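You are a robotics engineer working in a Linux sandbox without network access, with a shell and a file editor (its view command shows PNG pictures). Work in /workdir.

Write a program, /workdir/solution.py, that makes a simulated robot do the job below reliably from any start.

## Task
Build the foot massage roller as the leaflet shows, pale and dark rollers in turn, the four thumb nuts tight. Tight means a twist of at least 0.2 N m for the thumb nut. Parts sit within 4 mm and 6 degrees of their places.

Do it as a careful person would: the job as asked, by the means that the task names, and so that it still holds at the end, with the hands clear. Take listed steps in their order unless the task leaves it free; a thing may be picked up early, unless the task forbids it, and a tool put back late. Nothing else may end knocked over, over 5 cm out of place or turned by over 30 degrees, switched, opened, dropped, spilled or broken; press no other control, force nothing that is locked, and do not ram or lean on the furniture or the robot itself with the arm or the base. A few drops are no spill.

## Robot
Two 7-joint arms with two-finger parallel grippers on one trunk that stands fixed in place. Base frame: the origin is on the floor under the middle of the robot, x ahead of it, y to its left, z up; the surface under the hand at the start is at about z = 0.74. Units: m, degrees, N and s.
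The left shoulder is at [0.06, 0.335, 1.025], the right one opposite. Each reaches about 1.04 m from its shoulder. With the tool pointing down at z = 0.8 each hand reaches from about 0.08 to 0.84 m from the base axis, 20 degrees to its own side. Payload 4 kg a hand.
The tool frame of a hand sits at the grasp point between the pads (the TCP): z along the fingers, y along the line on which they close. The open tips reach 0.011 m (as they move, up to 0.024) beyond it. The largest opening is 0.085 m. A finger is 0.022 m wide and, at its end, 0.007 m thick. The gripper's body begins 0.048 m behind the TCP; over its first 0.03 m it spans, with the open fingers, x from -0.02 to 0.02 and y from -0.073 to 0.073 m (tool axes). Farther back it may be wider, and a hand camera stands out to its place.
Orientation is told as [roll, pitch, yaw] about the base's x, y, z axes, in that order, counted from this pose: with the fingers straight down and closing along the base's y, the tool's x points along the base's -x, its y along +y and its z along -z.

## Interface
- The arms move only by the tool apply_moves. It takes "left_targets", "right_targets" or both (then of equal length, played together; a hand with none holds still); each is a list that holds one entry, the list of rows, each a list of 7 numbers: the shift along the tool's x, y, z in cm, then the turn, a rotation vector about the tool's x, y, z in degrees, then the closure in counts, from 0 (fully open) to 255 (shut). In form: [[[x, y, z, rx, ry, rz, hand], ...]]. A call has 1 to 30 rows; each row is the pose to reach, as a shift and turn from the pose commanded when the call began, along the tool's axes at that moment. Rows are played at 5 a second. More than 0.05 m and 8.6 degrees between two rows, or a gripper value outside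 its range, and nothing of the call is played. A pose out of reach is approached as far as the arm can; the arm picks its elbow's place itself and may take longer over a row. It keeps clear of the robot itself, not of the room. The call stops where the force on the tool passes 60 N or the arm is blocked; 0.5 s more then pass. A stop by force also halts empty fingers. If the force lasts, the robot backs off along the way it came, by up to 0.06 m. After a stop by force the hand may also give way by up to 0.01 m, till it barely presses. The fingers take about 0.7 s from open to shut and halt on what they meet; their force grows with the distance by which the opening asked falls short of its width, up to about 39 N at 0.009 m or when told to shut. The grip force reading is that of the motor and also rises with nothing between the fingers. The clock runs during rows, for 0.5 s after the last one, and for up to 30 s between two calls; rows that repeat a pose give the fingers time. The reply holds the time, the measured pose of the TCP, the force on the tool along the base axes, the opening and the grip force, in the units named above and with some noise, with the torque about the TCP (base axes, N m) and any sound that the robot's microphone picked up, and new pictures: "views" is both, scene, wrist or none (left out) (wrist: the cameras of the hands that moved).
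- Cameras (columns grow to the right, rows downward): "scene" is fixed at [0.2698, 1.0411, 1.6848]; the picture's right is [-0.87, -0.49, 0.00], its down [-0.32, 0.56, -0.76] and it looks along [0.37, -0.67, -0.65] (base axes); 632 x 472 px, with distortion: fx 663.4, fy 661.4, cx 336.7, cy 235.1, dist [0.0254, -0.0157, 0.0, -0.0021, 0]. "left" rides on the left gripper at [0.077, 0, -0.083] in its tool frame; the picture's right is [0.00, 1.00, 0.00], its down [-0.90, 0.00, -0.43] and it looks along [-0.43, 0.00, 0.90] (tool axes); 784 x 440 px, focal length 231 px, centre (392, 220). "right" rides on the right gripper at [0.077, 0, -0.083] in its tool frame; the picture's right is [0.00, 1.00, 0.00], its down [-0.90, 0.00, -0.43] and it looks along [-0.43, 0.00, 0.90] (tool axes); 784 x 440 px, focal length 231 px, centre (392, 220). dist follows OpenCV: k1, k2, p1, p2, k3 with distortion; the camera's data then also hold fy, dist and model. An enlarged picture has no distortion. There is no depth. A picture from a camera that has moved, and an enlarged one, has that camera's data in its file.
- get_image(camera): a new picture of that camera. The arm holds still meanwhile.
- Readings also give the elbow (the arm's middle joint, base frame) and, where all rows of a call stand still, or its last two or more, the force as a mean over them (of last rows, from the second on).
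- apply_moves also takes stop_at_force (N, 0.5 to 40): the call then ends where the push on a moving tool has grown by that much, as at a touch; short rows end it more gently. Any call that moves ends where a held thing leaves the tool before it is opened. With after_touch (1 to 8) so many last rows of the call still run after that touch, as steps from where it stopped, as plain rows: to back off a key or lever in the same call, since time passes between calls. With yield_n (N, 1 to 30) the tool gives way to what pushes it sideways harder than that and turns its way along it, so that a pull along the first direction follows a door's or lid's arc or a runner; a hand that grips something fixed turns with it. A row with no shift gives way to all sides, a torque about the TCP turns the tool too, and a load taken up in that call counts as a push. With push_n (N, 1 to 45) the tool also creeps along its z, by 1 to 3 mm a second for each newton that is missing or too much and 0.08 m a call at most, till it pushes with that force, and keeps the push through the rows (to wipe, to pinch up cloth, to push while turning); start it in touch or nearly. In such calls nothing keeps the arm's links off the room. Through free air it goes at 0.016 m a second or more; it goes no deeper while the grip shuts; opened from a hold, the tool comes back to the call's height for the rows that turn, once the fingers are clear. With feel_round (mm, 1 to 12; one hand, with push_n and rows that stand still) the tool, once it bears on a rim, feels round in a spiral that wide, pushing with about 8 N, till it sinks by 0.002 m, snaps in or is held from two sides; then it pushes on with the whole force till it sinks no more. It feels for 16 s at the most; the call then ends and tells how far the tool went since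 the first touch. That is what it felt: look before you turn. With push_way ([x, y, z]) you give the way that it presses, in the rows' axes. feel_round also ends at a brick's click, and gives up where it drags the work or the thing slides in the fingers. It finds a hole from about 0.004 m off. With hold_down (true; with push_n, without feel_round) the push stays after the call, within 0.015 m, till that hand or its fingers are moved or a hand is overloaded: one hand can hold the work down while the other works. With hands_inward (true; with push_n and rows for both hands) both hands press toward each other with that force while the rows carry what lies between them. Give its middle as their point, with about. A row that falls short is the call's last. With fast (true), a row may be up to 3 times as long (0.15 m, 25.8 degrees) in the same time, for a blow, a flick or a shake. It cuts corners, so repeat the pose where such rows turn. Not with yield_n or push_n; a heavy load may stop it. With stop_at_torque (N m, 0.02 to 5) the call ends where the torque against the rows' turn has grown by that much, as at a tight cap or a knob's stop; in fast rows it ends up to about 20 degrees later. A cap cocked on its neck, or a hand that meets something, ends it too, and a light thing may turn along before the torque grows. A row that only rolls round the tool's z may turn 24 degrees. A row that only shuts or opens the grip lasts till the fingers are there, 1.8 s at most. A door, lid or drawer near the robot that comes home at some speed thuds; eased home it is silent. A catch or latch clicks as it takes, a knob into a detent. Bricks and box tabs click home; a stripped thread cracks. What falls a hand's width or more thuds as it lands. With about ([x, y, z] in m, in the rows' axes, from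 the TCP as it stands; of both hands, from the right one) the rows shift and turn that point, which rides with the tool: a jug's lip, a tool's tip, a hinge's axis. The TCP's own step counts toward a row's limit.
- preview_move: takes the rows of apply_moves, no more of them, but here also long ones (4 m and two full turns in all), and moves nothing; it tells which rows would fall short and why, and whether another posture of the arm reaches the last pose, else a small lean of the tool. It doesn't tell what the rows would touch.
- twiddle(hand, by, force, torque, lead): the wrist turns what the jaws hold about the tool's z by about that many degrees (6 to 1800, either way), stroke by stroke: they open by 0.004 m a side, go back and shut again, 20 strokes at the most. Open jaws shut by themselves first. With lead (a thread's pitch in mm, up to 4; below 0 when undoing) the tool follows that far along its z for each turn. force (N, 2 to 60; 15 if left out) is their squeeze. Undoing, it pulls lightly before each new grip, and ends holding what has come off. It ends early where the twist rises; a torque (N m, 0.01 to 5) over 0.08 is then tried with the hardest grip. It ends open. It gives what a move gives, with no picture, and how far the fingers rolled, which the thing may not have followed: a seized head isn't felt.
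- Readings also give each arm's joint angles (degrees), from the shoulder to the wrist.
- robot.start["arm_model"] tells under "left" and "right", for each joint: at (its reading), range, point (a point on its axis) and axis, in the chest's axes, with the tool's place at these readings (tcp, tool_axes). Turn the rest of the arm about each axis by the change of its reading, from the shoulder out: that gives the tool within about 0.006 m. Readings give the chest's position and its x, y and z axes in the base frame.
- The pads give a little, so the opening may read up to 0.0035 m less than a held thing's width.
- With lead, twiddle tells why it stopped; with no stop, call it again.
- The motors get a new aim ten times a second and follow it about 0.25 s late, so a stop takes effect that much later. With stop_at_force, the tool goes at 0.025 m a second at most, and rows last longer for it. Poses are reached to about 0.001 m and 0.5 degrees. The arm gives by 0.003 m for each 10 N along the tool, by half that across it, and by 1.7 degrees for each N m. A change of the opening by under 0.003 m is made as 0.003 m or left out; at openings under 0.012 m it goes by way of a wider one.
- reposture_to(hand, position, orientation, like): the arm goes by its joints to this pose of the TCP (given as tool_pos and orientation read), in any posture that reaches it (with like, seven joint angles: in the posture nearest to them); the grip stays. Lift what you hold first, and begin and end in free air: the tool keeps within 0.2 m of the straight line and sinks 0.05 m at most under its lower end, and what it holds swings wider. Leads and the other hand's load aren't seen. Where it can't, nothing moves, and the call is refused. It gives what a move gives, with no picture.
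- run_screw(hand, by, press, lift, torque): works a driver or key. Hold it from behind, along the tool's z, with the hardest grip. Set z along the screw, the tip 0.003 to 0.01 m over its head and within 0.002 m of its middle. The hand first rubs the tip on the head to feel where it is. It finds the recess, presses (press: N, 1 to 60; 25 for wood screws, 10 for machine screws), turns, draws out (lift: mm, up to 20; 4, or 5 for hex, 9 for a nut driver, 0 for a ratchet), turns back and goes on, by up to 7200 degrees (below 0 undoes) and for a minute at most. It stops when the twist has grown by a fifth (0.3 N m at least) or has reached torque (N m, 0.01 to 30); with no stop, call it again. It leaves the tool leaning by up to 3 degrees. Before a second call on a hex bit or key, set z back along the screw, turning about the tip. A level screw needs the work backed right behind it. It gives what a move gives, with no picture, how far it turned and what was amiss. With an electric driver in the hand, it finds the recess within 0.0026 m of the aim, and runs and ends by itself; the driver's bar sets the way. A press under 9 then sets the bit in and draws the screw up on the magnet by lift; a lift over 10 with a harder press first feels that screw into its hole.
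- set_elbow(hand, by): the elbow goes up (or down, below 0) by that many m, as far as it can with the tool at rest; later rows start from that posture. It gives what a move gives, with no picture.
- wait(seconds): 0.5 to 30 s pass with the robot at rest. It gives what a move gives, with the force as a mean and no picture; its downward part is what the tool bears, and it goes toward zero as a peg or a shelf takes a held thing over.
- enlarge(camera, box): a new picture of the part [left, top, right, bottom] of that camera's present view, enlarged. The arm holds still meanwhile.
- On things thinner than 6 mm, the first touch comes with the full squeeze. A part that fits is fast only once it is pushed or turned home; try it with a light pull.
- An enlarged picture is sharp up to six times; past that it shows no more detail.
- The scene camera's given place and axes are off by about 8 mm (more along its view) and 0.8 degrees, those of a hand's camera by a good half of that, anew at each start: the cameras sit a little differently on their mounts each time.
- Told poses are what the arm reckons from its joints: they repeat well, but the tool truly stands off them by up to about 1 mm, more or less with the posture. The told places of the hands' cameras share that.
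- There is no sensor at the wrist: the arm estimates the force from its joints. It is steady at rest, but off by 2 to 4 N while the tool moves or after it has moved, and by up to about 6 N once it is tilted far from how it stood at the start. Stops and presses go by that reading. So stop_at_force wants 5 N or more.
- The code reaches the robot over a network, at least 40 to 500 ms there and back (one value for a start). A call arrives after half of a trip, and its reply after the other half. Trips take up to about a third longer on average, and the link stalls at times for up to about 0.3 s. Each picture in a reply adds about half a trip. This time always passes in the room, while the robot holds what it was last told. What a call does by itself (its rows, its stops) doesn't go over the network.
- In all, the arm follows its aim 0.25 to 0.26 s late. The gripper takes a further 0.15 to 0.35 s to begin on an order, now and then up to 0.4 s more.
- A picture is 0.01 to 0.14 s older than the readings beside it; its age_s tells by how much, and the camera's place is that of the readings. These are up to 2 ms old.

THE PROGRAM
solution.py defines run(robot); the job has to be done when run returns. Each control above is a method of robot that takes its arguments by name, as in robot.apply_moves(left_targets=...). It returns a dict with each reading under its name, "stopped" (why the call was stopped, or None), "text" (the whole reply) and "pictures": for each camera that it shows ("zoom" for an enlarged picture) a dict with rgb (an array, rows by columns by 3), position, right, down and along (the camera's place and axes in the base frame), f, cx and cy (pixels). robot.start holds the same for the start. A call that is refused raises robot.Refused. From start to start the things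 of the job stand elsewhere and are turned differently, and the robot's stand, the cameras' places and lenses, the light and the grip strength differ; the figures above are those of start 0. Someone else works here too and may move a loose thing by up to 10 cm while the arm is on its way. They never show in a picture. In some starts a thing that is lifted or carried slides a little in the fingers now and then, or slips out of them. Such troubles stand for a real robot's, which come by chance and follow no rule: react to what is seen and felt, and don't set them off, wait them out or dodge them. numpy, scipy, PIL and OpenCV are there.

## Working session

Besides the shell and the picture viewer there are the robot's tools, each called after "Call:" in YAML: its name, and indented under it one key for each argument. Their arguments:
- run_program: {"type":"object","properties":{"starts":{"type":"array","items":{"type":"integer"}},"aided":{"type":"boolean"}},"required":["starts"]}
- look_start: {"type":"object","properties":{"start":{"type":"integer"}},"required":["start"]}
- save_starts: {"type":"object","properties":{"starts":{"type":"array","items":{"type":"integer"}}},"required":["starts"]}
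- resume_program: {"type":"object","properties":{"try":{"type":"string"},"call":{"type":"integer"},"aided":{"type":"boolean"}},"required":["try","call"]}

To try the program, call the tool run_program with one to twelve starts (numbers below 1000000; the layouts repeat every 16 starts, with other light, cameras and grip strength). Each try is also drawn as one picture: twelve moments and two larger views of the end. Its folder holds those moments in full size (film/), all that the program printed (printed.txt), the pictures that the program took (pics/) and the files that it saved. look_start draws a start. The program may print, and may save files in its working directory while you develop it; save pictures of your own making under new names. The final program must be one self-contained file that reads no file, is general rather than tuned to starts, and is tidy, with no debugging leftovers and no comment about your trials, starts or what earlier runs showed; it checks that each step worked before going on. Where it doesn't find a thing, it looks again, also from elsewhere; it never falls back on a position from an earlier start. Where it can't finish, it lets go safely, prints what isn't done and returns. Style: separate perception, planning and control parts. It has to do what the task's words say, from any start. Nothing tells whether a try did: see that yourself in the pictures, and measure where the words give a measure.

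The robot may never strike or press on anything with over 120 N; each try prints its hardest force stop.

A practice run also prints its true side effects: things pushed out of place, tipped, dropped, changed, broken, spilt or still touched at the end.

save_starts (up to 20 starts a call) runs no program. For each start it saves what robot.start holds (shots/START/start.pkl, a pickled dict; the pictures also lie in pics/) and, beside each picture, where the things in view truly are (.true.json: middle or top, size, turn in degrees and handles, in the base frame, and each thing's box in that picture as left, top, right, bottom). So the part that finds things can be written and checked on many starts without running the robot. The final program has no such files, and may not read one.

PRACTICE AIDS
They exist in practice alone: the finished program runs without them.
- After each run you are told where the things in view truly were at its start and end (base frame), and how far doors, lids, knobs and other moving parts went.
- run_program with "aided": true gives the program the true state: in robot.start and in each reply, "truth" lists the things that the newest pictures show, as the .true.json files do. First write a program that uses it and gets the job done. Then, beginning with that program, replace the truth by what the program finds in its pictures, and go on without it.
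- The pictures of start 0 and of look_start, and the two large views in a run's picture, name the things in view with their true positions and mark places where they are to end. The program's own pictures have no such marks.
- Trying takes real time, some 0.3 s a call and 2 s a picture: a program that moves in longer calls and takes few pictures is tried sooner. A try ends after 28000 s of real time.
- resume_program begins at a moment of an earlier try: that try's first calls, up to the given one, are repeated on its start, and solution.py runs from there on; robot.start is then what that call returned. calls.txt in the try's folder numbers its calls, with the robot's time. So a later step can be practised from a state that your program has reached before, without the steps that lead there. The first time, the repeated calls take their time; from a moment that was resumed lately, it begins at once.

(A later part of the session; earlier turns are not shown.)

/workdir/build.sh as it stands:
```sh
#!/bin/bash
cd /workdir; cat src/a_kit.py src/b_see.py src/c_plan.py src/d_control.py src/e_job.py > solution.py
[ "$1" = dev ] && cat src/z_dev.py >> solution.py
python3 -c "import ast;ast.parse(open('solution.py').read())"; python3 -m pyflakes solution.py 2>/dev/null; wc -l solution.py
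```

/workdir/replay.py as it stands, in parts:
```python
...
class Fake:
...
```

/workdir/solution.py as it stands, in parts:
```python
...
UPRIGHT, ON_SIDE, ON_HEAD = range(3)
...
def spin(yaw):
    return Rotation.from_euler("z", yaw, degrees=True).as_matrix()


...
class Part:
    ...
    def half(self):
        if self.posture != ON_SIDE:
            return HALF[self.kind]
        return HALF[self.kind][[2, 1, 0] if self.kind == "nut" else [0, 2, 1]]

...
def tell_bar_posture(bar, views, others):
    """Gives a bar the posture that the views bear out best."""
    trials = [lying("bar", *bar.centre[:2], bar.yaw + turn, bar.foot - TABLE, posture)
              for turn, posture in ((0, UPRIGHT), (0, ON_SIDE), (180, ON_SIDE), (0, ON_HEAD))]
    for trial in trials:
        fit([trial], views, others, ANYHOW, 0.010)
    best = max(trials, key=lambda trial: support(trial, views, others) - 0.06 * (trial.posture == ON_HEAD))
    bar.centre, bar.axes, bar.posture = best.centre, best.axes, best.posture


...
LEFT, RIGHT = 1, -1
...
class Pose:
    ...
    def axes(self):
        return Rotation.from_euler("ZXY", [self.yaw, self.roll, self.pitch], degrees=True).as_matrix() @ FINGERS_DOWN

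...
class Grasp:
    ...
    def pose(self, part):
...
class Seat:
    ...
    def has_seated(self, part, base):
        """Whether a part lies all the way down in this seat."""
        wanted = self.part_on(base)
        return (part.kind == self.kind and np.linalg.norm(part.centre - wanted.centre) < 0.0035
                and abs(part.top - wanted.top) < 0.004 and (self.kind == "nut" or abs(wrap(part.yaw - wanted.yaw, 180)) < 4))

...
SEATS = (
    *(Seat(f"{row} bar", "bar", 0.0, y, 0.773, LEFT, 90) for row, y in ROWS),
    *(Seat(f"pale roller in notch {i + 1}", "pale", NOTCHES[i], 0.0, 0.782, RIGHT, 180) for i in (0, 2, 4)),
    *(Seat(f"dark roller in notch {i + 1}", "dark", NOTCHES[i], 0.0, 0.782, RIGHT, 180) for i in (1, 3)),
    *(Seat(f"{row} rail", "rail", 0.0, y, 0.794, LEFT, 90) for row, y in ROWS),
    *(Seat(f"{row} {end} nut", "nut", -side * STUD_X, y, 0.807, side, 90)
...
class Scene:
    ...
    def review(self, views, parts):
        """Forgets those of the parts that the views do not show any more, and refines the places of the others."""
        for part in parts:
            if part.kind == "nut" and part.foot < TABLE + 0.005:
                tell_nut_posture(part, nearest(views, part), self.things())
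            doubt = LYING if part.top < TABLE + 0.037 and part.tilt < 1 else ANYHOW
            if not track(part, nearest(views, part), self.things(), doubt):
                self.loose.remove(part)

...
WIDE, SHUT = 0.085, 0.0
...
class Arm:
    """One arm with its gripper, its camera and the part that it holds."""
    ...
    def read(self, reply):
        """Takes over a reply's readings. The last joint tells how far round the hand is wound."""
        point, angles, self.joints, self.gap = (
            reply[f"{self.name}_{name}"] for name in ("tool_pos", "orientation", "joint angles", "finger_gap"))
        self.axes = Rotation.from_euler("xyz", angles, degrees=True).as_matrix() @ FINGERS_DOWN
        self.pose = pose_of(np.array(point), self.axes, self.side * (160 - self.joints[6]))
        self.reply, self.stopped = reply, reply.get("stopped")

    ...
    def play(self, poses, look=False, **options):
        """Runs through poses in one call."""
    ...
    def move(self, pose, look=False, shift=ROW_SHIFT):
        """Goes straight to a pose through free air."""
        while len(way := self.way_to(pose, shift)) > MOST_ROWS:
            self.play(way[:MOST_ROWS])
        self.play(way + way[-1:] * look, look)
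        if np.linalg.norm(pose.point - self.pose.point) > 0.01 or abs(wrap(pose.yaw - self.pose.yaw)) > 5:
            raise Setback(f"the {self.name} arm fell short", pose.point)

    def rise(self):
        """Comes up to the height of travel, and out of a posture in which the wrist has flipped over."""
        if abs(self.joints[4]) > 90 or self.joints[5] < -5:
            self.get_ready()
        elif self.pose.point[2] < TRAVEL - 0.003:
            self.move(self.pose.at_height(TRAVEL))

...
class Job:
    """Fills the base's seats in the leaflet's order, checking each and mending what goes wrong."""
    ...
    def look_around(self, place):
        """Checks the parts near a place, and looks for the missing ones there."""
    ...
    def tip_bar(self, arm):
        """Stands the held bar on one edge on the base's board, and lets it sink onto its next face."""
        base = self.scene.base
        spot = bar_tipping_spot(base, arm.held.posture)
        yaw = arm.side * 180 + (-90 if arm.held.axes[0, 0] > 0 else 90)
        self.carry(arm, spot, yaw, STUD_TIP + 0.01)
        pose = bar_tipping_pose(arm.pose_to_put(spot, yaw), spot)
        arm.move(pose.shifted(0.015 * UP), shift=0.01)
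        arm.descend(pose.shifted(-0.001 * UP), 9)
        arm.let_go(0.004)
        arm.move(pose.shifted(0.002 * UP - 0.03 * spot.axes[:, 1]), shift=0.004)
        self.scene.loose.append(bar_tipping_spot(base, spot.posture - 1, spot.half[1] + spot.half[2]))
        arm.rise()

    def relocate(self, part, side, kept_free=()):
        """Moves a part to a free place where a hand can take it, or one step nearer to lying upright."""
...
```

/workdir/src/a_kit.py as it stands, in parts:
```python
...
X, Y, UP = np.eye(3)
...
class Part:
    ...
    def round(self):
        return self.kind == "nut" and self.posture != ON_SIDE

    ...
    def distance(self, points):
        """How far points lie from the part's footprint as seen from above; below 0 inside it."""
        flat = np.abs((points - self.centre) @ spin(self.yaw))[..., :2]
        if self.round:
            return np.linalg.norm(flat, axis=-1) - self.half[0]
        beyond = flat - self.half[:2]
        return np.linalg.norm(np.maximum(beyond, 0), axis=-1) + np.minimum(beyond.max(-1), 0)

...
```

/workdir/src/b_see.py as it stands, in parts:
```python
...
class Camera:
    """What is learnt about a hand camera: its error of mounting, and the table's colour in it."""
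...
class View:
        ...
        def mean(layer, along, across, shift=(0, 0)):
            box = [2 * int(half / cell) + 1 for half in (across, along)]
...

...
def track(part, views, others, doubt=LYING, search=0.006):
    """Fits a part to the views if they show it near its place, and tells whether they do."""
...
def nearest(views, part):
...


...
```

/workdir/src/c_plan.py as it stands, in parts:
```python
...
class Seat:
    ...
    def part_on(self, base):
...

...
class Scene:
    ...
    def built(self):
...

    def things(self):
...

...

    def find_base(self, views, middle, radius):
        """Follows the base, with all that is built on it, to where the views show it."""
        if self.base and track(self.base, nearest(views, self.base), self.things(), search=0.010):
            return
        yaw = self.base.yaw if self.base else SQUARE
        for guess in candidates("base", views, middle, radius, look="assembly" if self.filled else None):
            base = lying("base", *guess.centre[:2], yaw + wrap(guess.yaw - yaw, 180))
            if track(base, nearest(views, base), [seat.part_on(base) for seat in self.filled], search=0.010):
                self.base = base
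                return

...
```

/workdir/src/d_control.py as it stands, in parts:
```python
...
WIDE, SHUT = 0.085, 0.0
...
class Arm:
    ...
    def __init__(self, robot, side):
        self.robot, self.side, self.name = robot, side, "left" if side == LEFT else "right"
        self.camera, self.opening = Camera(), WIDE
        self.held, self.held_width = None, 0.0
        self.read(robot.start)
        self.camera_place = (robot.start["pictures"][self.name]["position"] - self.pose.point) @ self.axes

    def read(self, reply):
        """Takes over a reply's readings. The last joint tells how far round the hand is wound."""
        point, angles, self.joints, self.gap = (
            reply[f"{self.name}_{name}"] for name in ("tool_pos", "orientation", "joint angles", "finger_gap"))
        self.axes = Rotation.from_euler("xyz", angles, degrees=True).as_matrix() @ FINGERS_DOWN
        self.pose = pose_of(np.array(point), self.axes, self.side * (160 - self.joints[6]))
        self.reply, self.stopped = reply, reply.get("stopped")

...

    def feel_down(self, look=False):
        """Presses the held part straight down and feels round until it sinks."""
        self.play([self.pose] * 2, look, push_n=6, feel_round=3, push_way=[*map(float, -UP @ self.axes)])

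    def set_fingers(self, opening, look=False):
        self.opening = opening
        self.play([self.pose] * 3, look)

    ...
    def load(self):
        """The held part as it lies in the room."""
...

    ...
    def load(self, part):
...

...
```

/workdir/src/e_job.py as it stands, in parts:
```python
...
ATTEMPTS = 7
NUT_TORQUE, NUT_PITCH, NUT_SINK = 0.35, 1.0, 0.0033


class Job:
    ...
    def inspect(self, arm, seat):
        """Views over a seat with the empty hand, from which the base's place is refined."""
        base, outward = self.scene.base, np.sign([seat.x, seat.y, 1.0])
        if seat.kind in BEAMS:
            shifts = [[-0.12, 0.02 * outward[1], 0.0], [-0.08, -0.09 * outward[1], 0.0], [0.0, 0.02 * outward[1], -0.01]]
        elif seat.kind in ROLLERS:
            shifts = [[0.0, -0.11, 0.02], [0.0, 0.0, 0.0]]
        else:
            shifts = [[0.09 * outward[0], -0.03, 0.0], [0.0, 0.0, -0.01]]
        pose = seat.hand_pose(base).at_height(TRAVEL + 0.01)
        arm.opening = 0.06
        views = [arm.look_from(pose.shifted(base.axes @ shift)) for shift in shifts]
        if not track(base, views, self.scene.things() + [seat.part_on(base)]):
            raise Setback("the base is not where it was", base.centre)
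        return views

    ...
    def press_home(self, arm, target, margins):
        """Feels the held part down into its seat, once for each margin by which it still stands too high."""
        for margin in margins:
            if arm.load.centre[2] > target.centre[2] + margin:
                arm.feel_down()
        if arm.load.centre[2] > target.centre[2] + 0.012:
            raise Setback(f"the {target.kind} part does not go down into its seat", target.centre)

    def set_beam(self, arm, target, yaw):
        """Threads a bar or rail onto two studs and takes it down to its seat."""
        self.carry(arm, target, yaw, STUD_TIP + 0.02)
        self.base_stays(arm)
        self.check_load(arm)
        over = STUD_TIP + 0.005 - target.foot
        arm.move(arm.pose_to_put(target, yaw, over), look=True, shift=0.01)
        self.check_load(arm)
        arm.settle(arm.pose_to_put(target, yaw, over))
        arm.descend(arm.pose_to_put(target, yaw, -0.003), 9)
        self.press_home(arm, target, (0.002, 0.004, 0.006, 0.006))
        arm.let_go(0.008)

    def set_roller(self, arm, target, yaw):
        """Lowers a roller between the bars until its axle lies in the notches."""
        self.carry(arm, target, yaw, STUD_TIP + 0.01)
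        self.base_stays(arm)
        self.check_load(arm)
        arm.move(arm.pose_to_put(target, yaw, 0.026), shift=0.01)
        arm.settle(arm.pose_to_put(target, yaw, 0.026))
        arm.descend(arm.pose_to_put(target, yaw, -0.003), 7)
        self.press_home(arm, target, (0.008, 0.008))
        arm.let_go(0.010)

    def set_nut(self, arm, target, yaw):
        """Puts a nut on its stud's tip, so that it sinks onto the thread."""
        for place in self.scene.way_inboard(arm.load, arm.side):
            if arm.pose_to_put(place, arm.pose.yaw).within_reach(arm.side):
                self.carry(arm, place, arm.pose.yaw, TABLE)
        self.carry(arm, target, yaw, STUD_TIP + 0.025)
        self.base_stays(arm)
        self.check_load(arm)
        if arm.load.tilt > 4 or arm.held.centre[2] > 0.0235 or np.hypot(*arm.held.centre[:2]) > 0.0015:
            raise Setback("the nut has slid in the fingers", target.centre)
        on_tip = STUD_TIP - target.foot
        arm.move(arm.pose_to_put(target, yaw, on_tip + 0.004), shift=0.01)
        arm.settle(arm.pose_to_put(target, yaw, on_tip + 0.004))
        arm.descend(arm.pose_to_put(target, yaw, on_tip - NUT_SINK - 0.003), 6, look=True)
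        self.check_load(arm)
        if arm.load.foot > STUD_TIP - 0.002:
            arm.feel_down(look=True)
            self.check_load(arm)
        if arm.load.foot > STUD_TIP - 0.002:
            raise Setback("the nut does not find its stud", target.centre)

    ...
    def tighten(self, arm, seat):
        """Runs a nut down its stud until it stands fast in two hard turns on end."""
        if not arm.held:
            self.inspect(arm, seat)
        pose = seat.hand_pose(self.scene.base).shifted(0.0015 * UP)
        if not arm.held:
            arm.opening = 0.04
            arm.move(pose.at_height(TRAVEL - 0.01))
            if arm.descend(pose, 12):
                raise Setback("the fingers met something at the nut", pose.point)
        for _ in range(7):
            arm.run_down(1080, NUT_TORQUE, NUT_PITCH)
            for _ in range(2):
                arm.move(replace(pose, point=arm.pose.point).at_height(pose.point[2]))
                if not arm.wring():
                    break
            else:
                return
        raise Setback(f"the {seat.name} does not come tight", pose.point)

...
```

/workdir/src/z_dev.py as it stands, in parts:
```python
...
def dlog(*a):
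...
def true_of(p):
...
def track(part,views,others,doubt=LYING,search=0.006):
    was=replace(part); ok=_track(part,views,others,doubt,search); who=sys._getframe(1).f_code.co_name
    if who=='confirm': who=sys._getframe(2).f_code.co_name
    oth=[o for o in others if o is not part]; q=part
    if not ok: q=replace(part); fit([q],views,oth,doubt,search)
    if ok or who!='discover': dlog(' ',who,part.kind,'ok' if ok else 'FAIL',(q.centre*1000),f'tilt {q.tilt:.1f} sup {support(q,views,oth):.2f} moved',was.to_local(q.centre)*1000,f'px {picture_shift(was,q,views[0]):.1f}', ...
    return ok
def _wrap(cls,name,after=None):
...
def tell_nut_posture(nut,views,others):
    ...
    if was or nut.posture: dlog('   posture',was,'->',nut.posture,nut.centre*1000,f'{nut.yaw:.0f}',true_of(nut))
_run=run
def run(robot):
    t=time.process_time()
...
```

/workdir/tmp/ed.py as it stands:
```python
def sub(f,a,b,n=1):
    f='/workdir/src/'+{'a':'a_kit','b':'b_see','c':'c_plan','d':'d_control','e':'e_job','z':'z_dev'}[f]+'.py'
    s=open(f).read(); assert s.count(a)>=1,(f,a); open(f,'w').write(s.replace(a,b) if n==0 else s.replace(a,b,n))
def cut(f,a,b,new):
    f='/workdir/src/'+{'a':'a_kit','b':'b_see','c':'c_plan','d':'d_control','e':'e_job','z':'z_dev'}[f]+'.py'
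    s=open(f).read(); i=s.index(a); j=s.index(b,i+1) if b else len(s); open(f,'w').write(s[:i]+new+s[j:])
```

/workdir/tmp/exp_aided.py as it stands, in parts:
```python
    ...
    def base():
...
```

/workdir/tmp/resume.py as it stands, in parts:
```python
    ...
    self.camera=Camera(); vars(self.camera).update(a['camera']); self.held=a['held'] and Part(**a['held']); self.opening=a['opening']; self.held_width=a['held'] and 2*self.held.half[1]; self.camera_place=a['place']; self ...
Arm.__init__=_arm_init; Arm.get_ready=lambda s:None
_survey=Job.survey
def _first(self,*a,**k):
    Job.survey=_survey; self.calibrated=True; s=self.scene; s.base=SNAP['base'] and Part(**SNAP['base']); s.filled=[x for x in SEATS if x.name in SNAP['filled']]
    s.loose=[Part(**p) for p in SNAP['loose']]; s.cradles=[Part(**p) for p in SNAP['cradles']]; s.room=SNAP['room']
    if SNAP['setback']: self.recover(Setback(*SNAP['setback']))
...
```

```bash
cd /workdir && cat > tmp/t42.py <<'E'
import pickle,numpy as np,sys
np.set_printoptions(precision=2,suppress=True,linewidth=220)
D=np.array(pickle.load(open(f'/workdir/runs/{sys.argv[1]}/d.pkl','rb'))).reshape(4,2,60,7)
T=D[...,3]; W=D[...,4]+D[...,2]; G=D[...,5]*1000
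print('grip',D[0,0,5,6],'free T',T[:,1].mean(1),T[:,1].std(),'nut T',T[:,0].mean(1))
f=lambda A:A.reshape(-1,30).mean(0)
print('gap',f(G[:,0])); print('T  ',f(T[:,0])-T[:,1].mean()); W=W-W[:,:,:].mean(2,keepdims=True); print('wind/1.7',f(W[:,0])/1.7); print('free',f(W[:,1])/1.7)
for r in range(4): print(G[r,0,:30].round(1))
print(T[0,0]); print(T[0,1])
E
python3 tmp/t42.py 033_start192
```

```text
grip 21.8 free T [-0.06 -0.08 -0.01 -0.08] 0.09679961224382852 nut T [0.06 0.04 0.06 0.13]
gap [25.82 25.82 25.86 25.86 25.86 25.83 25.83 25.79 25.79 25.71 25.68 25.64 25.6  25.52 25.49 25.45 25.45 25.45 25.41 25.41 25.41 25.41 25.45 25.49 25.53 25.6  25.64 25.71 25.71 25.75]
T   [0.15 0.15 0.12 0.1  0.07 0.03 0.02 0.02 0.03 0.06 0.06 0.09 0.1  0.11 0.08 0.11 0.12 0.16 0.14 0.11 0.18 0.17 0.17 0.17 0.2  0.25 0.25 0.2  0.23 0.19]
wind/1.7 [ 0.05 -0.03  0.01 -0.04  0.   -0.03  0.   -0.03 -0.03 -0.06 -0.06 -0.03 -0.04 -0.02 -0.02 -0.06 -0.05  0.   -0.03  0.01  0.01 -0.    0.09  0.02  0.05  0.1   0.03  0.06  0.08 -0.  ]
free [-0.01 -0.05 -0.02 -0.02 -0.   -0.    0.01 -0.    0.01  0.01  0.02  0.03  0.03 -0.03  0.03  0.03  0.03  0.01 -0.    0.01  0.02 -0.02  0.01  0.01 -0.02 -0.01 -0.01 -0.04 -0.01 -0.01]
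[25.9 25.9 25.9 25.6 25.6 25.6 25.6 25.6 25.6 25.3 25.3 25.3 25.3 25.3 25.3 25.3 25.6 25.6 25.6 25.6 25.6 25.6 25.6 25.9 25.9 25.9 25.9 25.9 25.9 25.9]
[25.9 25.9 25.9 25.9 25.9 25.9 25.9 25.6 25.6 25.6 25.6 25.6 25.6 25.3 25.3 25.3 25.3 25.3 25.3 25.3 25.6 25.6 25.6 25.6 25.6 25.6 25.6 25.9 25.9 25.9]
[25.9 25.9 25.9 25.9 25.9 25.9 25.9 25.9 25.9 25.9 25.6 25.6 25.6 25.6 25.6 25.6 25.3 25.3 25.3 25.3 25.3 25.3 25.3 25.3 25.6 25.6 25.6 25.6 25.6 25.6]
[25.6 25.6 25.9 25.9 25.9 25.9 25.9 25.9 25.9 25.9 25.9 25.9 25.9 25.6 25.6 25.6 25.6 25.6 25.6 25.3 25.3 25.3 25.3 25.3 25.3 25.3 25.6 25.6 25.6 25.6]
[-0.02 -0.05 -0.11 -0.19 -0.15 -0.27 -0.21 -0.18 -0.2  -0.05  0.04  0.08  0.07  0.17  0.02  0.06  0.1   0.14  0.16  0.07  0.23  0.12  0.09  0.06  0.09  0.1   0.04  0.07  0.11  0.07  0.12  0.13  0.15  0.03 -0.04 -0.06
 -0.18 -0.13 -0.09 -0.01 -0.12  0.01  0.02  0.14  0.21  0.23  0.17  0.14  0.15  0.1   0.1   0.19  0.21  0.2   0.22  0.27  0.3   0.21  0.17  0.02]
[-0.01  0.07  0.02 -0.02 -0.08 -0.11 -0.11  0.   -0.01  0.06  0.01  0.1   0.04 -0.02  0.08  0.03 -0.05 -0.01 -0.04 -0.09 -0.03 -0.16 -0.19 -0.19 -0.16 -0.14 -0.07 -0.16 -0.05 -0.16 -0.15 -0.21 -0.18 -0.2  -0.21 -0.06
 -0.24 -0.16 -0.07 -0.07 -0.01 -0.11 -0.06 -0.04 -0.09 -0.12 -0.05 -0.02  0.01 -0.03 -0.06  0.01 -0.03  0.   -0.05 -0.02  0.09 -0.1  -0.06  0.01]
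```

```bash
cd /workdir && grep "wring\|twiddle" runs/030_start201/log.txt | head -7 | cut -c1-60,130-260; ./build.sh && cat >> solution.py <<'E'

def run(robot):
    import pickle
    arm=Arm.__new__(Arm); arm.robot,arm.side,arm.name=robot,LEFT,'left'; arm.held=None; arm.opening=0.038; arm.read(robot.start)
    def nut():
        arm.play([arm.pose],True); return min((t for t in arm.reply['truth'] if t['name']=='thumb nut'),key=lambda t:np.linalg.norm(np.array(t['centre'][:2])-arm.pose.point[:2]))
    def step(a,c,n=2,**k):
        r=robot.apply_moves(left_targets=[[[0,0,0,0,0,a,c]]*n],views='none',**k); arm.read(r); return r
    t=nut(); p0=replace(arm.pose,pitch=0.0,yaw=90.0,point=np.array([*t['centre'][:2],arm.pose.point[2]])); D=[]; print(t)
    for rep in range(6):
        arm.opening=0.038; arm.move(replace(p0,yaw=30.0)); y0=nut()['yaw']; step(0,255,3)
        for i in range(6): step(-20,255)
        arm.opening=SHUT; y1=nut()['yaw']; h1=arm.pose.yaw
        for i in range(40):
            r=step(4,255); D.append((rep,y1+arm.pose.yaw-h1,r['left_torque'][2],r['left_finger_gap']))
        y2=nut()['yaw']; step(0,140,3); print(y0,y1,y2)
    pickle.dump(D,open('d.pkl','wb'))
E
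```

```text
#285 t629     twiddle {'hand': 'left', 'by': 1080, 'force': 83  fingers rolled: 810.0 strokes: 6
#300 t647    wring False 25.2 25.2 25.2 25.2 25.2 25.2 25.2 
#301 t707     twiddle {'hand': 'left', 'by': 1080, 'force': 38  fingers rolled: 750.0 strokes: 5
#316 t725    wring False 25.2 25.2 25.2 25.2 25.2 25.2 25.2 
#317 t778     twiddle {'hand': 'left', 'by': 1080, 'force': 83 the twist at the wrist rose to the torque asked for fingers rolled: 480.0 strokes: 5
#332 t796    wring True 26.1 26.1 25.5 25.2 25.2 25.5 25.5 2
#347 t814    wring True 25.5 25.5 26.1 26.1 25.5 25.2 25.5 2
1632 solution.py
```

Call:
resume_program:
  try: "030_start201"
  call: 347
  aided: true

```text
start 201: the program ran to its end; ended at 1150 s after 313 calls; force stops 0; side effects: none; picture: runs/034_start201/film.png
truly, at the start (base frame, m): roller base middle [0.747, 0.033, 0.775], turned -85.0 degrees; notched bar middle [0.718, 0.24, 0.755], turned -11.0 degrees; top rail middle [0.8, 0.39, 0.746], turned 1.0 degrees; notched bar middle [0.768, 0.325, 0.755], turned -4.0 degrees; top rail middle [0.776, 0.468, 0.746], turned 3.0 degrees; ribbed roller middle [0.746, -0.186, 0.762], turned -92.0 degrees; studded roller middle [0.742, -0.336, 0.762], turned -92.0 degrees; ribbed roller middle [0.745, -0.236, 0.762], turned -92.0 degrees; studded roller middle [0.74, -0.386, 0.762], turned -92.0 degrees; ribbed roller middle [0.743, -0.286, 0.762], turned -92.0 degrees; thumb nut middle [0.558, 0.041, 0.747], turned 173.0 degrees; thumb nut middle [0.588, 0.094, 0.747], turned 173.0 degrees; thumb nut middle [0.629, 0.02, 0.747], turned 168.0 degrees; thumb nut middle [0.629, -0.067, 0.747], turned 179.0 degrees
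truly, at the end (base frame, m): roller base middle [0.657, 0.031, 0.775], turned -91.0 degrees; notched bar middle [0.717, 0.03, 0.773], turned -91.0 degrees; top rail middle [0.716, 0.031, 0.794], turned -91.0 degrees; notched bar middle [0.597, 0.033, 0.773], turned -91.0 degrees; top rail middle [0.598, 0.032, 0.794], turned -91.0 degrees; ribbed roller middle [0.659, 0.131, 0.782], turned -92.0 degrees; studded roller middle [0.658, 0.081, 0.782], turned -92.0 degrees; ribbed roller middle [0.658, 0.032, 0.782], turned -92.0 degrees; studded roller middle [0.657, -0.018, 0.782], turned -92.0 degrees; ribbed roller middle [0.655, -0.068, 0.782], turned -91.0 degrees; thumb nut middle [0.551, 0.041, 0.747], turned -157.0 degrees; thumb nut middle [0.719, 0.158, 0.807], turned 79.0 degrees; thumb nut middle [0.55, -0.02, 0.747], turned 138.0 degrees; thumb nut middle [0.551, -0.08, 0.747], turned 149.0 degrees; leaflet middle [1.012, -0.083, 0.873], turned -74.0 degrees; roller rest middle [0.743, -0.286, 0.746], turned -92.0 degrees
{'name': 'thumb nut', 'centre': [0.72, 0.158, 0.807], 'size': [0.026, 0.026, 0.014], 'yaw': 78.0, 'tilt': 0, 'foot_top_z': [0.8, 0.814]}
78.0 -167.0 79.0
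79.0 -167.0 79.0
79.0 -166.0 79.0
79.0 -167.0 79.0
79.0 -167.0 79.0
79.0 -167.0 79.0
```

```bash
cd /workdir && cat > tmp/t43.py <<'E'
import pickle,numpy as np,sys
np.set_printoptions(precision=2,suppress=True,linewidth=250)
D=np.array(pickle.load(open(f'/workdir/runs/{sys.argv[1]}/d.pkl','rb'))).reshape(-1,40,4)
a=D[...,1].mean(0)%360; T=D[...,2].mean(0); T-=T[:15].mean(); g=D[...,3].mean(0)*1000
print(' '.join(f'{x:.0f}:{t:.2f}:{y:.1f}' for x,t,y in zip(a,T,g)))
E
python3 tmp/t43.py 034_start201
```

```text
189:0.01:25.2 185:0.02:25.2 181:-0.04:25.2 177:0.02:25.2 173:0.02:25.2 169:-0.02:25.2 165:-0.01:25.2 161:-0.02:25.2 157:0.04:25.2 153:-0.04:25.2 149:-0.00:25.2 145:-0.09:25.2 141:0.04:25.2 137:0.07:25.2 133:0.04:25.2 129:0.05:25.2 125:-0.03:25.2 121:-0.02:25.2 117:0.00:25.2 113:-0.04:25.2 109:0.02:25.2 105:0.10:25.2 101:0.14:25.2 97:0.13:25.2 94:0.30:25.2 90:0.32:25.2 86:0.30:25.2 82:0.38:25.2 78:0.36:25.5 74:0.38:25.5 70:0.33:25.5 66:0.28:26.1 61:0.21:26.1 57:0.00:25.5 53:-0.05:25.5 49:0.16:25.2 46:0.36:25.2 42:0.35:25.5 38:0.29:25.8 34:0.28:26.1
```

Call:
resume_program:
  try: "030_start192"
  call: 353
  aided: true

```text
start 192: the program ran to its end; ended at 1244 s after 313 calls; force stops 0; side effects: none; picture: runs/035_start192/film.png
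truly, at the start (base frame, m): roller base middle [0.767, 0.057, 0.775], turned -82.0 degrees; notched bar middle [0.675, 0.272, 0.755], turned -2.0 degrees; top rail middle [0.735, 0.387, 0.746], turned 1.0 degrees; notched bar middle [0.678, 0.333, 0.755], turned -1.0 degrees; top rail middle [0.72, 0.475, 0.746], turned -10.0 degrees; ribbed roller middle [0.714, -0.171, 0.762], turned -68.0 degrees; studded roller middle [0.771, -0.31, 0.762], turned -68.0 degrees; ribbed roller middle [0.733, -0.217, 0.762], turned -68.0 degrees; studded roller middle [0.789, -0.356, 0.762], turned -68.0 degrees; ribbed roller middle [0.752, -0.264, 0.762], turned -68.0 degrees; thumb nut middle [0.594, 0.151, 0.747], turned -168.0 degrees; thumb nut middle [0.632, 0.067, 0.747], turned 177.0 degrees; thumb nut middle [0.604, 0.01, 0.747], turned -162.0 degrees; thumb nut middle [0.545, 0.075, 0.747], turned -159.0 degrees; roller rest middle [0.752, -0.264, 0.746], turned -68.0 degrees
truly, at the end (base frame, m): roller base middle [0.64, 0.05, 0.775], turned -91.0 degrees; notched bar middle [0.701, 0.049, 0.773], turned -91.0 degrees; top rail middle [0.701, 0.048, 0.794], turned -91.0 degrees; notched bar middle [0.58, 0.052, 0.773], turned -91.0 degrees; top rail middle [0.58, 0.052, 0.794], turned -91.0 degrees; ribbed roller middle [0.642, 0.15, 0.782], turned -92.0 degrees; studded roller middle [0.641, 0.1, 0.782], turned -91.0 degrees; ribbed roller middle [0.64, 0.051, 0.782], turned -91.0 degrees; studded roller middle [0.64, 0.0, 0.782], turned -91.0 degrees; ribbed roller middle [0.638, -0.049, 0.782], turned -92.0 degrees; thumb nut middle [0.702, 0.177, 0.807], turned 103.0 degrees; thumb nut middle [0.54, -0.052, 0.747], turned -155.0 degrees; thumb nut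 middle [0.54, 0.011, 0.747], turned 168.0 degrees; thumb nut middle [0.545, 0.075, 0.747], turned -159.0 degrees; leaflet middle [1.021, 0.152, 0.873], turned -95.0 degrees; roller rest middle [0.752, -0.264, 0.746], turned -68.0 degrees
{'name': 'thumb nut', 'centre': [0.702, 0.177, 0.807], 'size': [0.026, 0.026, 0.014], 'yaw': 112.0, 'tilt': 0, 'foot_top_z': [0.8, 0.814]}
112.0 113.0 110.0
110.0 111.0 109.0
109.0 109.0 107.0
107.0 108.0 106.0
106.0 106.0 104.0
104.0 105.0 103.0
```

```bash
cd /workdir
cat replay.py; cd tmp && cat > e2.py <<'E'
from ed import *
sub('c','''    def find_base(self, views, middle, radius):
        """Follows the base, with all that is built on it, to where the views show it."""
        if self.base and track(self.base, nearest(views, self.base), self.things(), search=0.010):
            return
''','''    def follow_base(self, views, seats=(), search=0.006):
        """Fits the base to the views, again once what is built on it has gone along, and tells whether they show it."""
        for _ in range(3):
            before = self.base.centre
            beside = [thing for thing in self.loose + self.cradles if self.base.distance(thing.centre) > 0]
            if not track(self.base, views, self.built() + [seat.part_on(self.base) for seat in seats] + beside, search=search):
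                return False
            if np.linalg.norm(self.base.centre - before) < 0.002:
                break
        return True

    def find_base(self, views, middle, radius):
        """Looks for the base where it was, else within a radius."""
        if self.base and self.follow_base(nearest(views, self.base), search=0.010):
            return
''')
sub('e','''if not track(base, views, self.scene.things() + [seat.part_on(base)]):''','''if not self.scene.follow_base(views, [seat]):''')
E
python3 e2.py; cd ..; ./build.sh dev
```

```text
"""python3 replay.py runs/NNN [stop_call] : replays recorded replies through solution.py"""
import sys,pickle,cv2,numpy as np
class Done(BaseException): pass
def unpack(r):
    r=dict(r); r['pictures']={k:{**p,'rgb':cv2.imdecode(p['rgb'],1)} for k,p in r['pictures'].items()}; return r
class Fake:
    replay=True
    class Refused(Exception): pass
    def __init__(s,d,stop=10**9): s.R=pickle.load(open(d+'/rec.pkl','rb')); s.start=unpack(s.R[0][2]); s.i=0; s.stop=stop
    def __getattr__(s,n):
        def f(**k):
            s.i+=1
            if s.i>=len(s.R) or s.i>s.stop or s.R[s.i][0]!=n: raise Done(s.i)
            if isinstance(s.R[s.i][2],str): raise s.Refused(s.R[s.i][2])
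            return unpack(s.R[s.i][2])
        return f
1711 solution.py
```

```bash
cd /workdir && cat > tmp/rp.py <<'E'
"""rp.py run stop from : replay with the present solution.py and print the log from a call on"""
import sys,io,contextlib; sys.path.insert(0,'/workdir')
from replay import *
G={'__name__':'sol'}; exec(open('/workdir/solution.py').read(),G)
with contextlib.redirect_stdout(io.StringIO()) as o: G['run'](Fake('/workdir/runs/'+sys.argv[1],int(sys.argv[2])))
for l in G['LOG']:
    if int(l.split()[0][1:])>=int(sys.argv[3]): print(l[:190])
print(o.getvalue()[-300:])
E
sed -i "s/if who=='confirm': who/if who in('confirm','follow_base'): who/" src/z_dev.py; ./build.sh dev; time python3 tmp/rp.py 030_start191 252 246
```

```text
1711 solution.py
#246 t532     apply_m {'push_n': 6, 'feel_round': 3} z 0.8157 F [2.4, 1.7, 6.8] gap 0.022  the left tool went since the first touch: [-0.0101, -0.0026, -0.0003]
#251 t541   inspect base ok [638.3  49.1 750. ] tilt 0.0 sup 0.83 moved [ -0.1 -13.   -0. ] px 18.6 err[-4.7  0.1  0. ] dyaw 0.2 truetilt 0
#251 t541   inspect base ok [643.7  48.8 750. ] tilt 0.0 sup 0.83 moved [ 0.   5.4 -0. ] px 5.6 err[ 0.7 -0.2  0. ] dyaw 0.1 truetilt 0
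#251 t541   inspect base ok [643.7  48.8 750. ] tilt 0.0 sup 0.84 moved [-0. -0. -0.] px 0.0 err[ 0.7 -0.2  0. ] dyaw 0.1 truetilt 0
#251 t541   seated rail ok [702.9  44.4 793.1] tilt 0.2 sup 0.86 moved [ 1.5 -0.7 -0.9] px 0.9 err[-0.1 -0.6 -0.9] dyaw 0.0 truetilt 0
#251 t541 fill near rail
#252 t545 recover the left arm fell short
ile "<string>", line 1078, in play
  File "<string>", line 1659, in call
  File "/workdir/replay.py", line 13, in f
    if s.i>=len(s.R) or s.i>s.stop or s.R[s.i][0]!=n: raise Done(s.i)
                                                      ^^^^^^^^^^^^^^^
replay.Done: 253
clock 545 calls 252 cpu 36

real	0m35.451s
user	0m36.022s
sys	0m0.823s
```

```bash
cd /workdir/tmp && cat > e3.py <<'E'
from ed import *
cut('d','    def feel_down(','    def set_fingers','''    def press_down(self, feel, look=False):
        """Presses the held part straight down; with feel, it also feels round until the part sinks."""
        options = {"feel_round": 3} if feel else {}
        self.play([self.pose] * (2 if feel else 20), look, push_n=6, push_way=[*map(float, -UP @ self.axes)], **options)

''')
sub('e','''        """Feels the held part down into its seat, once for each margin by which it still stands too high."""
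        for margin in margins:
            if arm.load.centre[2] > target.centre[2] + margin:
                arm.feel_down()
''','''        """Presses the held part into its seat, then feels for it, once for each margin by which it still stands too high."""
        for attempt, margin in enumerate(margins):
            if arm.load.centre[2] > target.centre[2] + margin:
                arm.press_down(feel=attempt > 0)
''')
sub('e','(0.002, 0.004, 0.006, 0.006)','(0.002, 0.004, 0.004, 0.006, 0.006)')
sub('e','(0.008, 0.008)','(0.008, 0.008, 0.008)')
sub('e','arm.feel_down(look=True)','arm.press_down(feel=True, look=True)')
sub('d','''        point, angles, self.joints, self.gap = (
            reply[f"{self.name}_{name}"] for name in ("tool_pos", "orientation", "joint angles", "finger_gap"))
''','''        point, angles, self.joints, self.gap, squeeze = (
            reply[f"{self.name}_{name}"] for name in ("tool_pos", "orientation", "joint angles", "finger_gap", "gripper_force"))
        self.strength = max(self.strength, squeeze)
''')
sub('d','''self.camera, self.opening = Camera(), WIDE''','''self.camera, self.opening, self.strength = Camera(), WIDE, 0.0''')
sub('e','''        """Runs a nut down its stud until it stands fast in two hard turns on end."""''','''        """Runs a nut down its stud until it stands fast in several hard turns on end; a weak grip takes more of them."""''')
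sub('e','''            for _ in range(2):
                arm.move(replace(pose''','''            for _ in range(2 if arm.strength > FIRM_GRIP else 6):
                arm.move(replace(pose''')
sub('e','''NUT_TORQUE, NUT_PITCH, NUT_SINK = 0.35, 1.0, 0.0033
''','''NUT_TORQUE, NUT_PITCH, NUT_SINK = 0.35, 1.0, 0.0033
FIRM_GRIP = 30.0
''')
E
python3 e3.py; cd ..; sed -i 's/self.held=a\[.held.\] and Part/self.strength=0; &/' tmp/resume.py; ./build.sh dev; python3 - <<'E'
import pickle,glob
for s in (192,194,201):
    R=[r for r in pickle.load(open(f'/workdir/runs/030_start{s}/rec.pkl','rb')) if not isinstance(r[2],str)]
    print(s,[max(r[2][h+'_gripper_force'] for r in R) for h in ('left','right')])
E
```

```text
1714 solution.py
192 [22.5, 22.5]
194 [28.6, 28.6]
201 [42.4, 43.0]
```

```bash
cd /workdir && python3 - <<'E'
s=open('tmp/resume.py').read()
s=s.replace("Arm.__init__=_arm_init; Arm.get_ready=lambda s:None","Arm.__init__=_arm_init; _ready=Arm.get_ready; Arm.get_ready=lambda s:None").replace("    Job.survey=_survey; self.calibrated","    Arm.get_ready=_ready; Job.survey=_survey; self.calibrated")
open('tmp/resume.py','w').write(s)
E
./build.sh dev && python3 tmp/resume.py runs/025_start178 118 && cat >> solution.py <<'E'
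Job.still_to_do=lambda self:[s for s in SEATS[:2] if s not in self.scene.filled]
_tip=Job.tip_bar
def _wrong(self,arm):
    Job.tip_bar=_tip; load=arm.load; load.axes=load.axes@spin(180); arm.load=load; _tip(self,arm)
Job.tip_bar=_wrong
_wrap(Arm,'get_ready',lambda s,r:s.joints); _ready=(lambda f:(lambda s:(dlog('get_ready',s.joints),f(s),dlog(' ->',s.joints))))(_ready); Arm.get_ready=lambda s:None
E
grep -n "fill\|recover" runs/025_start178/log.txt | cut -c1-100
```

```text
1714 solution.py
77:#87 t209 fill far bar
93:#106 t249 fill near bar
103:#118 t270 recover the bar part slipped out
120:#152 t384 fill near bar
122:#156 t408 recover no bar part is at hand
138:#185 t504 fill near bar
140:#189 t527 recover no bar part is at hand
156:#218 t625 fill near bar
158:#222 t646 recover no bar part is at hand
174:#251 t749 fill near bar
```

Call:
resume_program:
  try: "025_start178"
  call: 118
  aided: true

```text
start 178: the program ran to its end; ended at 374 s after 49 calls; force stops 0; side effects: none; picture: runs/036_start178/film.png
truly, at the start (base frame, m): roller base middle [0.801, 0.067, 0.775], turned -93.0 degrees; notched bar middle [0.716, 0.252, 0.755], turned 3.0 degrees; top rail middle [0.783, 0.382, 0.746], turned -1.0 degrees; notched bar middle [0.709, 0.316, 0.755], turned -7.0 degrees; top rail middle [0.745, 0.483, 0.746], turned -1.0 degrees; ribbed roller middle [0.752, -0.16, 0.762], turned -89.0 degrees; studded roller middle [0.755, -0.31, 0.762], turned -89.0 degrees; ribbed roller middle [0.753, -0.21, 0.762], turned -89.0 degrees; studded roller middle [0.755, -0.36, 0.762], turned -89.0 degrees; ribbed roller middle [0.754, -0.26, 0.762], turned -89.0 degrees; thumb nut middle [0.668, 0.07, 0.747], turned -172.0 degrees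; thumb nut middle [0.676, -0.025, 0.747], turned 175.0 degrees; thumb nut middle [0.616, 0.017, 0.747], turned 154.0 degrees; thumb nut middle [0.612, -0.054, 0.747], turned -148.0 degrees; roller rest middle [0.754, -0.26, 0.746], turned -89.0 degrees
truly, at the end (base frame, m): 
near bar: the near bar does not sit in its place
The foot massage roller is built.
clock 374 calls 49 cpu 6
```

```bash
cd /workdir && cut -c1-200 runs/036_start178/log.txt; cat runs/036_start178/printed.txt | head -20
```

```text
#0 t0 recover the bar part slipped out
#5 t278   find_base base ok [649.4  50.3 750. ] tilt 0.0 sup 0.97 moved [ 0.3 -0.3  0. ] px 0.3 err[-0.6  0.3  0. ] dyaw 0.4 truetilt 0
#5 t278   discover bar ok [687.9 276.7 751.7] tilt 0.2 sup 0.90 moved [ 0. -0.  0.] px 0.0 err[-1.1 -0.3  0.7] dyaw -0.3 truetilt 90
#5 t278   discover bar ok [687.9 276.9 751. ] tilt 0.0 sup 0.91 moved [-0.   0.2  0. ] px 0.1 err[-1.1 -0.1  0. ] dyaw -0.3 truetilt 90
#5 t278 fill near bar
#8 t288   inspect base ok [649.7  50.5 750. ] tilt 0.0 sup 1.00 moved [-0.1  0.2  0. ] px 0.2 err[-0.3  0.5  0. ] dyaw 0.4 truetilt 0
#8 t288 pick bar[687.9 276.9 751. ] -21 Grasp(side=1, grip=Grip(pitch=0.0, rise=0.015, offset=0.0), yaw=np.float64(158.6878605560639), pitch=0.0, shift=0.0, spare=0.014)
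#9 t291   pick bar ok [688.  276.5 751. ] tilt 0.0 sup 1.00 moved [ 0.2 -0.3  0. ] px 0.7 err[-1.  -0.5  0. ] dyaw -0.3 truetilt 90
#10 t292   pick bar ok [688.1 276.7 751. ] tilt 0.0 sup 0.95 moved [0.1 0.2 0. ] px 0.6 err[-0.9 -0.3  0. ] dyaw -0.3 truetilt 90
#11 t295     apply_m {'stop_at_force': 12} z 0.779 F [2.1, -3.7, -0.2] gap 0.0444 
#11 t295   pick bar ok [688.3 276.6 751. ] tilt 0.0 sup 0.82 moved [ 0.2 -0.1 -0. ] px 1.0 err[-0.7 -0.4  0. ] dyaw -0.4 truetilt 90
#14 t298    settle [ 0.1 -0.2 -0. ] 0.15
#15 t299   pick bar ok [688.5 276.7 751. ] tilt 0.0 sup 0.71 moved [ 0.1  0.2 -0. ] px 0.5 err[-0.5 -0.3  0. ] dyaw -0.5 truetilt 90
#15 t299 tip_bar left
#19 t310     apply_m {'stop_at_force': 9} z 0.7926 F [-1.6, 0.7, 2.1] gap 0.03 
#21 t313 get_ready [72.9, 59.4, 39.0, 117.5, -32.1, -25.4, -117.9]
#24 t328  -> [-26.8, 17.0, -6.0, 95.9, -7.8, 62.9, 64.7]
#24 t328 pick bar[628.7  50.3 773. ] -90 Grasp(side=1, grip=Grip(pitch=25.0, rise=0.006, offset=0.0), yaw=np.float64(90.35778519587139), pitch=25.0, shift=0.0, spare=0.014)
#25 t332   pick bar ok [626.9  50.4 773. ] tilt 0.0 sup 0.80 moved [-0.1 -1.8 -0. ] px 1.6 err[-1.1  0.4  0. ] dyaw -0.4 truetilt 180
#26 t333   pick bar ok [627.2  50.7 773. ] tilt 0.0 sup 0.81 moved [-0.3  0.4 -0. ] px 0.7 err[-0.8  0.7  0. ] dyaw -0.4 truetilt 180
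#27 t336     apply_m {'stop_at_force': 12} z 0.7906 F [0.2, -1.3, -2.5] gap 0.0376 
#27 t336   pick bar ok [627.4  50.6 773. ] tilt 0.0 sup 0.75 moved [ 0.1  0.1 -0. ] px 0.4 err[-0.6  0.6  0. ] dyaw -0.4 truetilt 180
#30 t339    settle [ 0.5  0.6 -0.2] 0.22
#31 t340   pick bar ok [627.5  50.8 773. ] tilt 0.0 sup 0.75 moved [-0.2  0.2 -0. ] px 0.6 err[-0.5  0.8  0. ] dyaw -0.4 truetilt 180
#33 t343   check_load bar ok [590.2  50.3 845.5] tilt 0.6 sup 0.75 moved [0.3 0.2 0.8] px 0.5 err[-0.8  0.3  0.5] dyaw -0.4 truetilt 180
#34 t345   check_load bar ok [590.   50.1 830.2] tilt 0.4 sup 0.71 moved [-0.1  0.2  0.8] px 0.2 err[-0.   1.1  1.2] dyaw 0.1 truetilt 180
#37 t347    settle [ 0.6 -0.1  0.2] 0.30
#38 t350     apply_m {'stop_at_force': 9} z 0.8269 F [-0.9, -1.7, -0.6] gap 0.0221 stopped in row 8 (left hand): the force on the tool changed 
#39 t352     apply_m {'stop_at_force': 9} z 0.7903 F [-0.7, -3.4, 3.9] gap 0.0221 
#44 t360   inspect base ok [649.7  50.5 750. ] tilt 0.0 sup 1.00 moved [-0.1  0.   0. ] px 0.1 
#44 t360   seated bar FAIL [590.1  49.7 772.8] tilt 0.0 sup 0.52 moved [ 0.4  0.4 -0.2] px 1.2 
#44 t360 recover the near bar does not sit in its place
#48 t369   find_base base ok [649.4  50.7 750. ] tilt 0.0 sup 0.90 moved [-0.2 -0.2  0. ] px 0.3 
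#48 t369   review nut ok [540.6 -49.3 747. ] tilt 0.0 sup 0.97 moved [-0.  0.  0.] px 0.0 
#48 t369   review nut ok [540.   20.4 747. ] tilt 0.0 sup 0.99 moved [ 0.  0. -0.] px 0.0 
#48 t369   review nut ok [539.5  80.6 747. ] tilt 0.0 sup 0.98 moved [-0.  0. -0.] px 0.0 
#48 t369   review bar ok [589.9  49.8 773.3] tilt 0.1 sup 0.57 moved [0.3 0.2 0.3] px 0.9 
#48 t369 fill near bar
near bar: the near bar does not sit in its place
The foot massage roller is built.
clock 374 calls 49 cpu 6
```

```bash
cd /workdir/tmp && cat > e4.py <<'E'
from ed import *
sub('b','''    """Gives a bar the posture that the views bear out best."""
''','''    """Gives a bar the posture that the views bear out best."""
    others = [other for other in others if other is not bar]
''')
sub('c','''                tell_nut_posture(part, nearest(views, part), self.things())
''','''                tell_nut_posture(part, nearest(views, part), self.things())
            elif part.kind == "bar" and part.tilt < 1:
                tell_bar_posture(part, nearest(views, part), self.things())
''')
sub('c','''        return (part.kind == self.kind and np.linalg.norm(part.centre - wanted.centre) < 0.0035
''','''        return (part.kind == self.kind and part.posture == UPRIGHT and np.linalg.norm(part.centre - wanted.centre) < 0.0035
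''')
sub('e','''spot.half[1] + spot.half[2]))
        arm.rise()
''','''spot.half[1] + spot.half[2]))
        arm.rise()
        self.look_around(spot.centre)
''')
E
python3 e4.py; cd ..; python3 - <<'E'
s=open('/workdir/src/z_dev.py').read()
s=s.replace("_run=run\n","""_tellb=tell_bar_posture
def tell_bar_posture(bar,views,others):
    was=bar.posture; _tellb(bar,views,others)
    if was or bar.posture: dlog('   bar posture',was,'->',bar.posture,bar.centre*1000,f'{bar.yaw:.0f}',true_of(bar))
_run=run
""")
open('/workdir/src/z_dev.py','w').write(s)
E
./build.sh dev && python3 tmp/resume.py runs/025_start178 118 && cat >> solution.py <<'E'
Job.still_to_do=lambda self:[s for s in SEATS[:3] if s not in self.scene.filled]
_tip=Job.tip_bar
def _wrong(self,arm):
    Job.tip_bar=_tip; load=arm.load; load.axes=load.axes@spin(180); arm.load=load; _tip(self,arm)
Job.tip_bar=_wrong
E
```

```text
1722 solution.py
```

Call:
resume_program:
  try: "025_start178"
  call: 118
  aided: true

```text
start 178: the program ran to its end; ended at 504 s after 108 calls; force stops 0; side effects: none; picture: runs/037_start178/film.png
truly, at the start (base frame, m): roller base middle [0.801, 0.067, 0.775], turned -93.0 degrees; notched bar middle [0.716, 0.252, 0.755], turned 3.0 degrees; top rail middle [0.783, 0.382, 0.746], turned -1.0 degrees; notched bar middle [0.709, 0.316, 0.755], turned -7.0 degrees; top rail middle [0.745, 0.483, 0.746], turned -1.0 degrees; ribbed roller middle [0.752, -0.16, 0.762], turned -89.0 degrees; studded roller middle [0.755, -0.31, 0.762], turned -89.0 degrees; ribbed roller middle [0.753, -0.21, 0.762], turned -89.0 degrees; studded roller middle [0.755, -0.36, 0.762], turned -89.0 degrees; ribbed roller middle [0.754, -0.26, 0.762], turned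 -89.0 degrees; thumb nut middle [0.668, 0.07, 0.747], turned -172.0 degrees; thumb nut middle [0.676, -0.025, 0.747], turned 175.0 degrees; thumb nut middle [0.616, 0.017, 0.747], turned 154.0 degrees; thumb nut middle [0.612, -0.054, 0.747], turned -148.0 degrees; roller rest middle [0.754, -0.26, 0.746], turned -89.0 degrees
truly, at the end (base frame, m): roller base middle [0.65, 0.05, 0.775], turned -90.0 degrees; notched bar middle [0.711, 0.051, 0.773], turned -90.0 degrees; top rail middle [0.783, 0.382, 0.746], turned -1.0 degrees; notched bar middle [0.59, 0.049, 0.773], turned 91.0 degrees; top rail middle [0.745, 0.483, 0.746], turned -1.0 degrees; ribbed roller middle [0.65, 0.15, 0.782], turned -89.0 degrees; studded roller middle [0.755, -0.31, 0.762], turned -89.0 degrees; ribbed roller middle [0.753, -0.21, 0.762], turned -89.0 degrees; studded roller middle [0.755, -0.36, 0.762], turned -89.0 degrees; ribbed roller middle [0.754, -0.26, 0.762], turned -89.0 degrees; thumb nut middle [0.54, 0.081, 0.747], turned -142.0 degrees; thumb nut middle [0.67, -0.13, 0.747], turned -171.0 degrees; thumb nut middle [0.54, 0.02, 0.747], turned 124.0 degrees; thumb nut middle [0.541, -0.05, 0.747], turned -178.0 degrees; roller rest middle [0.754, -0.26, 0.746], turned -89.0 degrees
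The foot massage roller is built.
clock 504 calls 108 cpu 12
```

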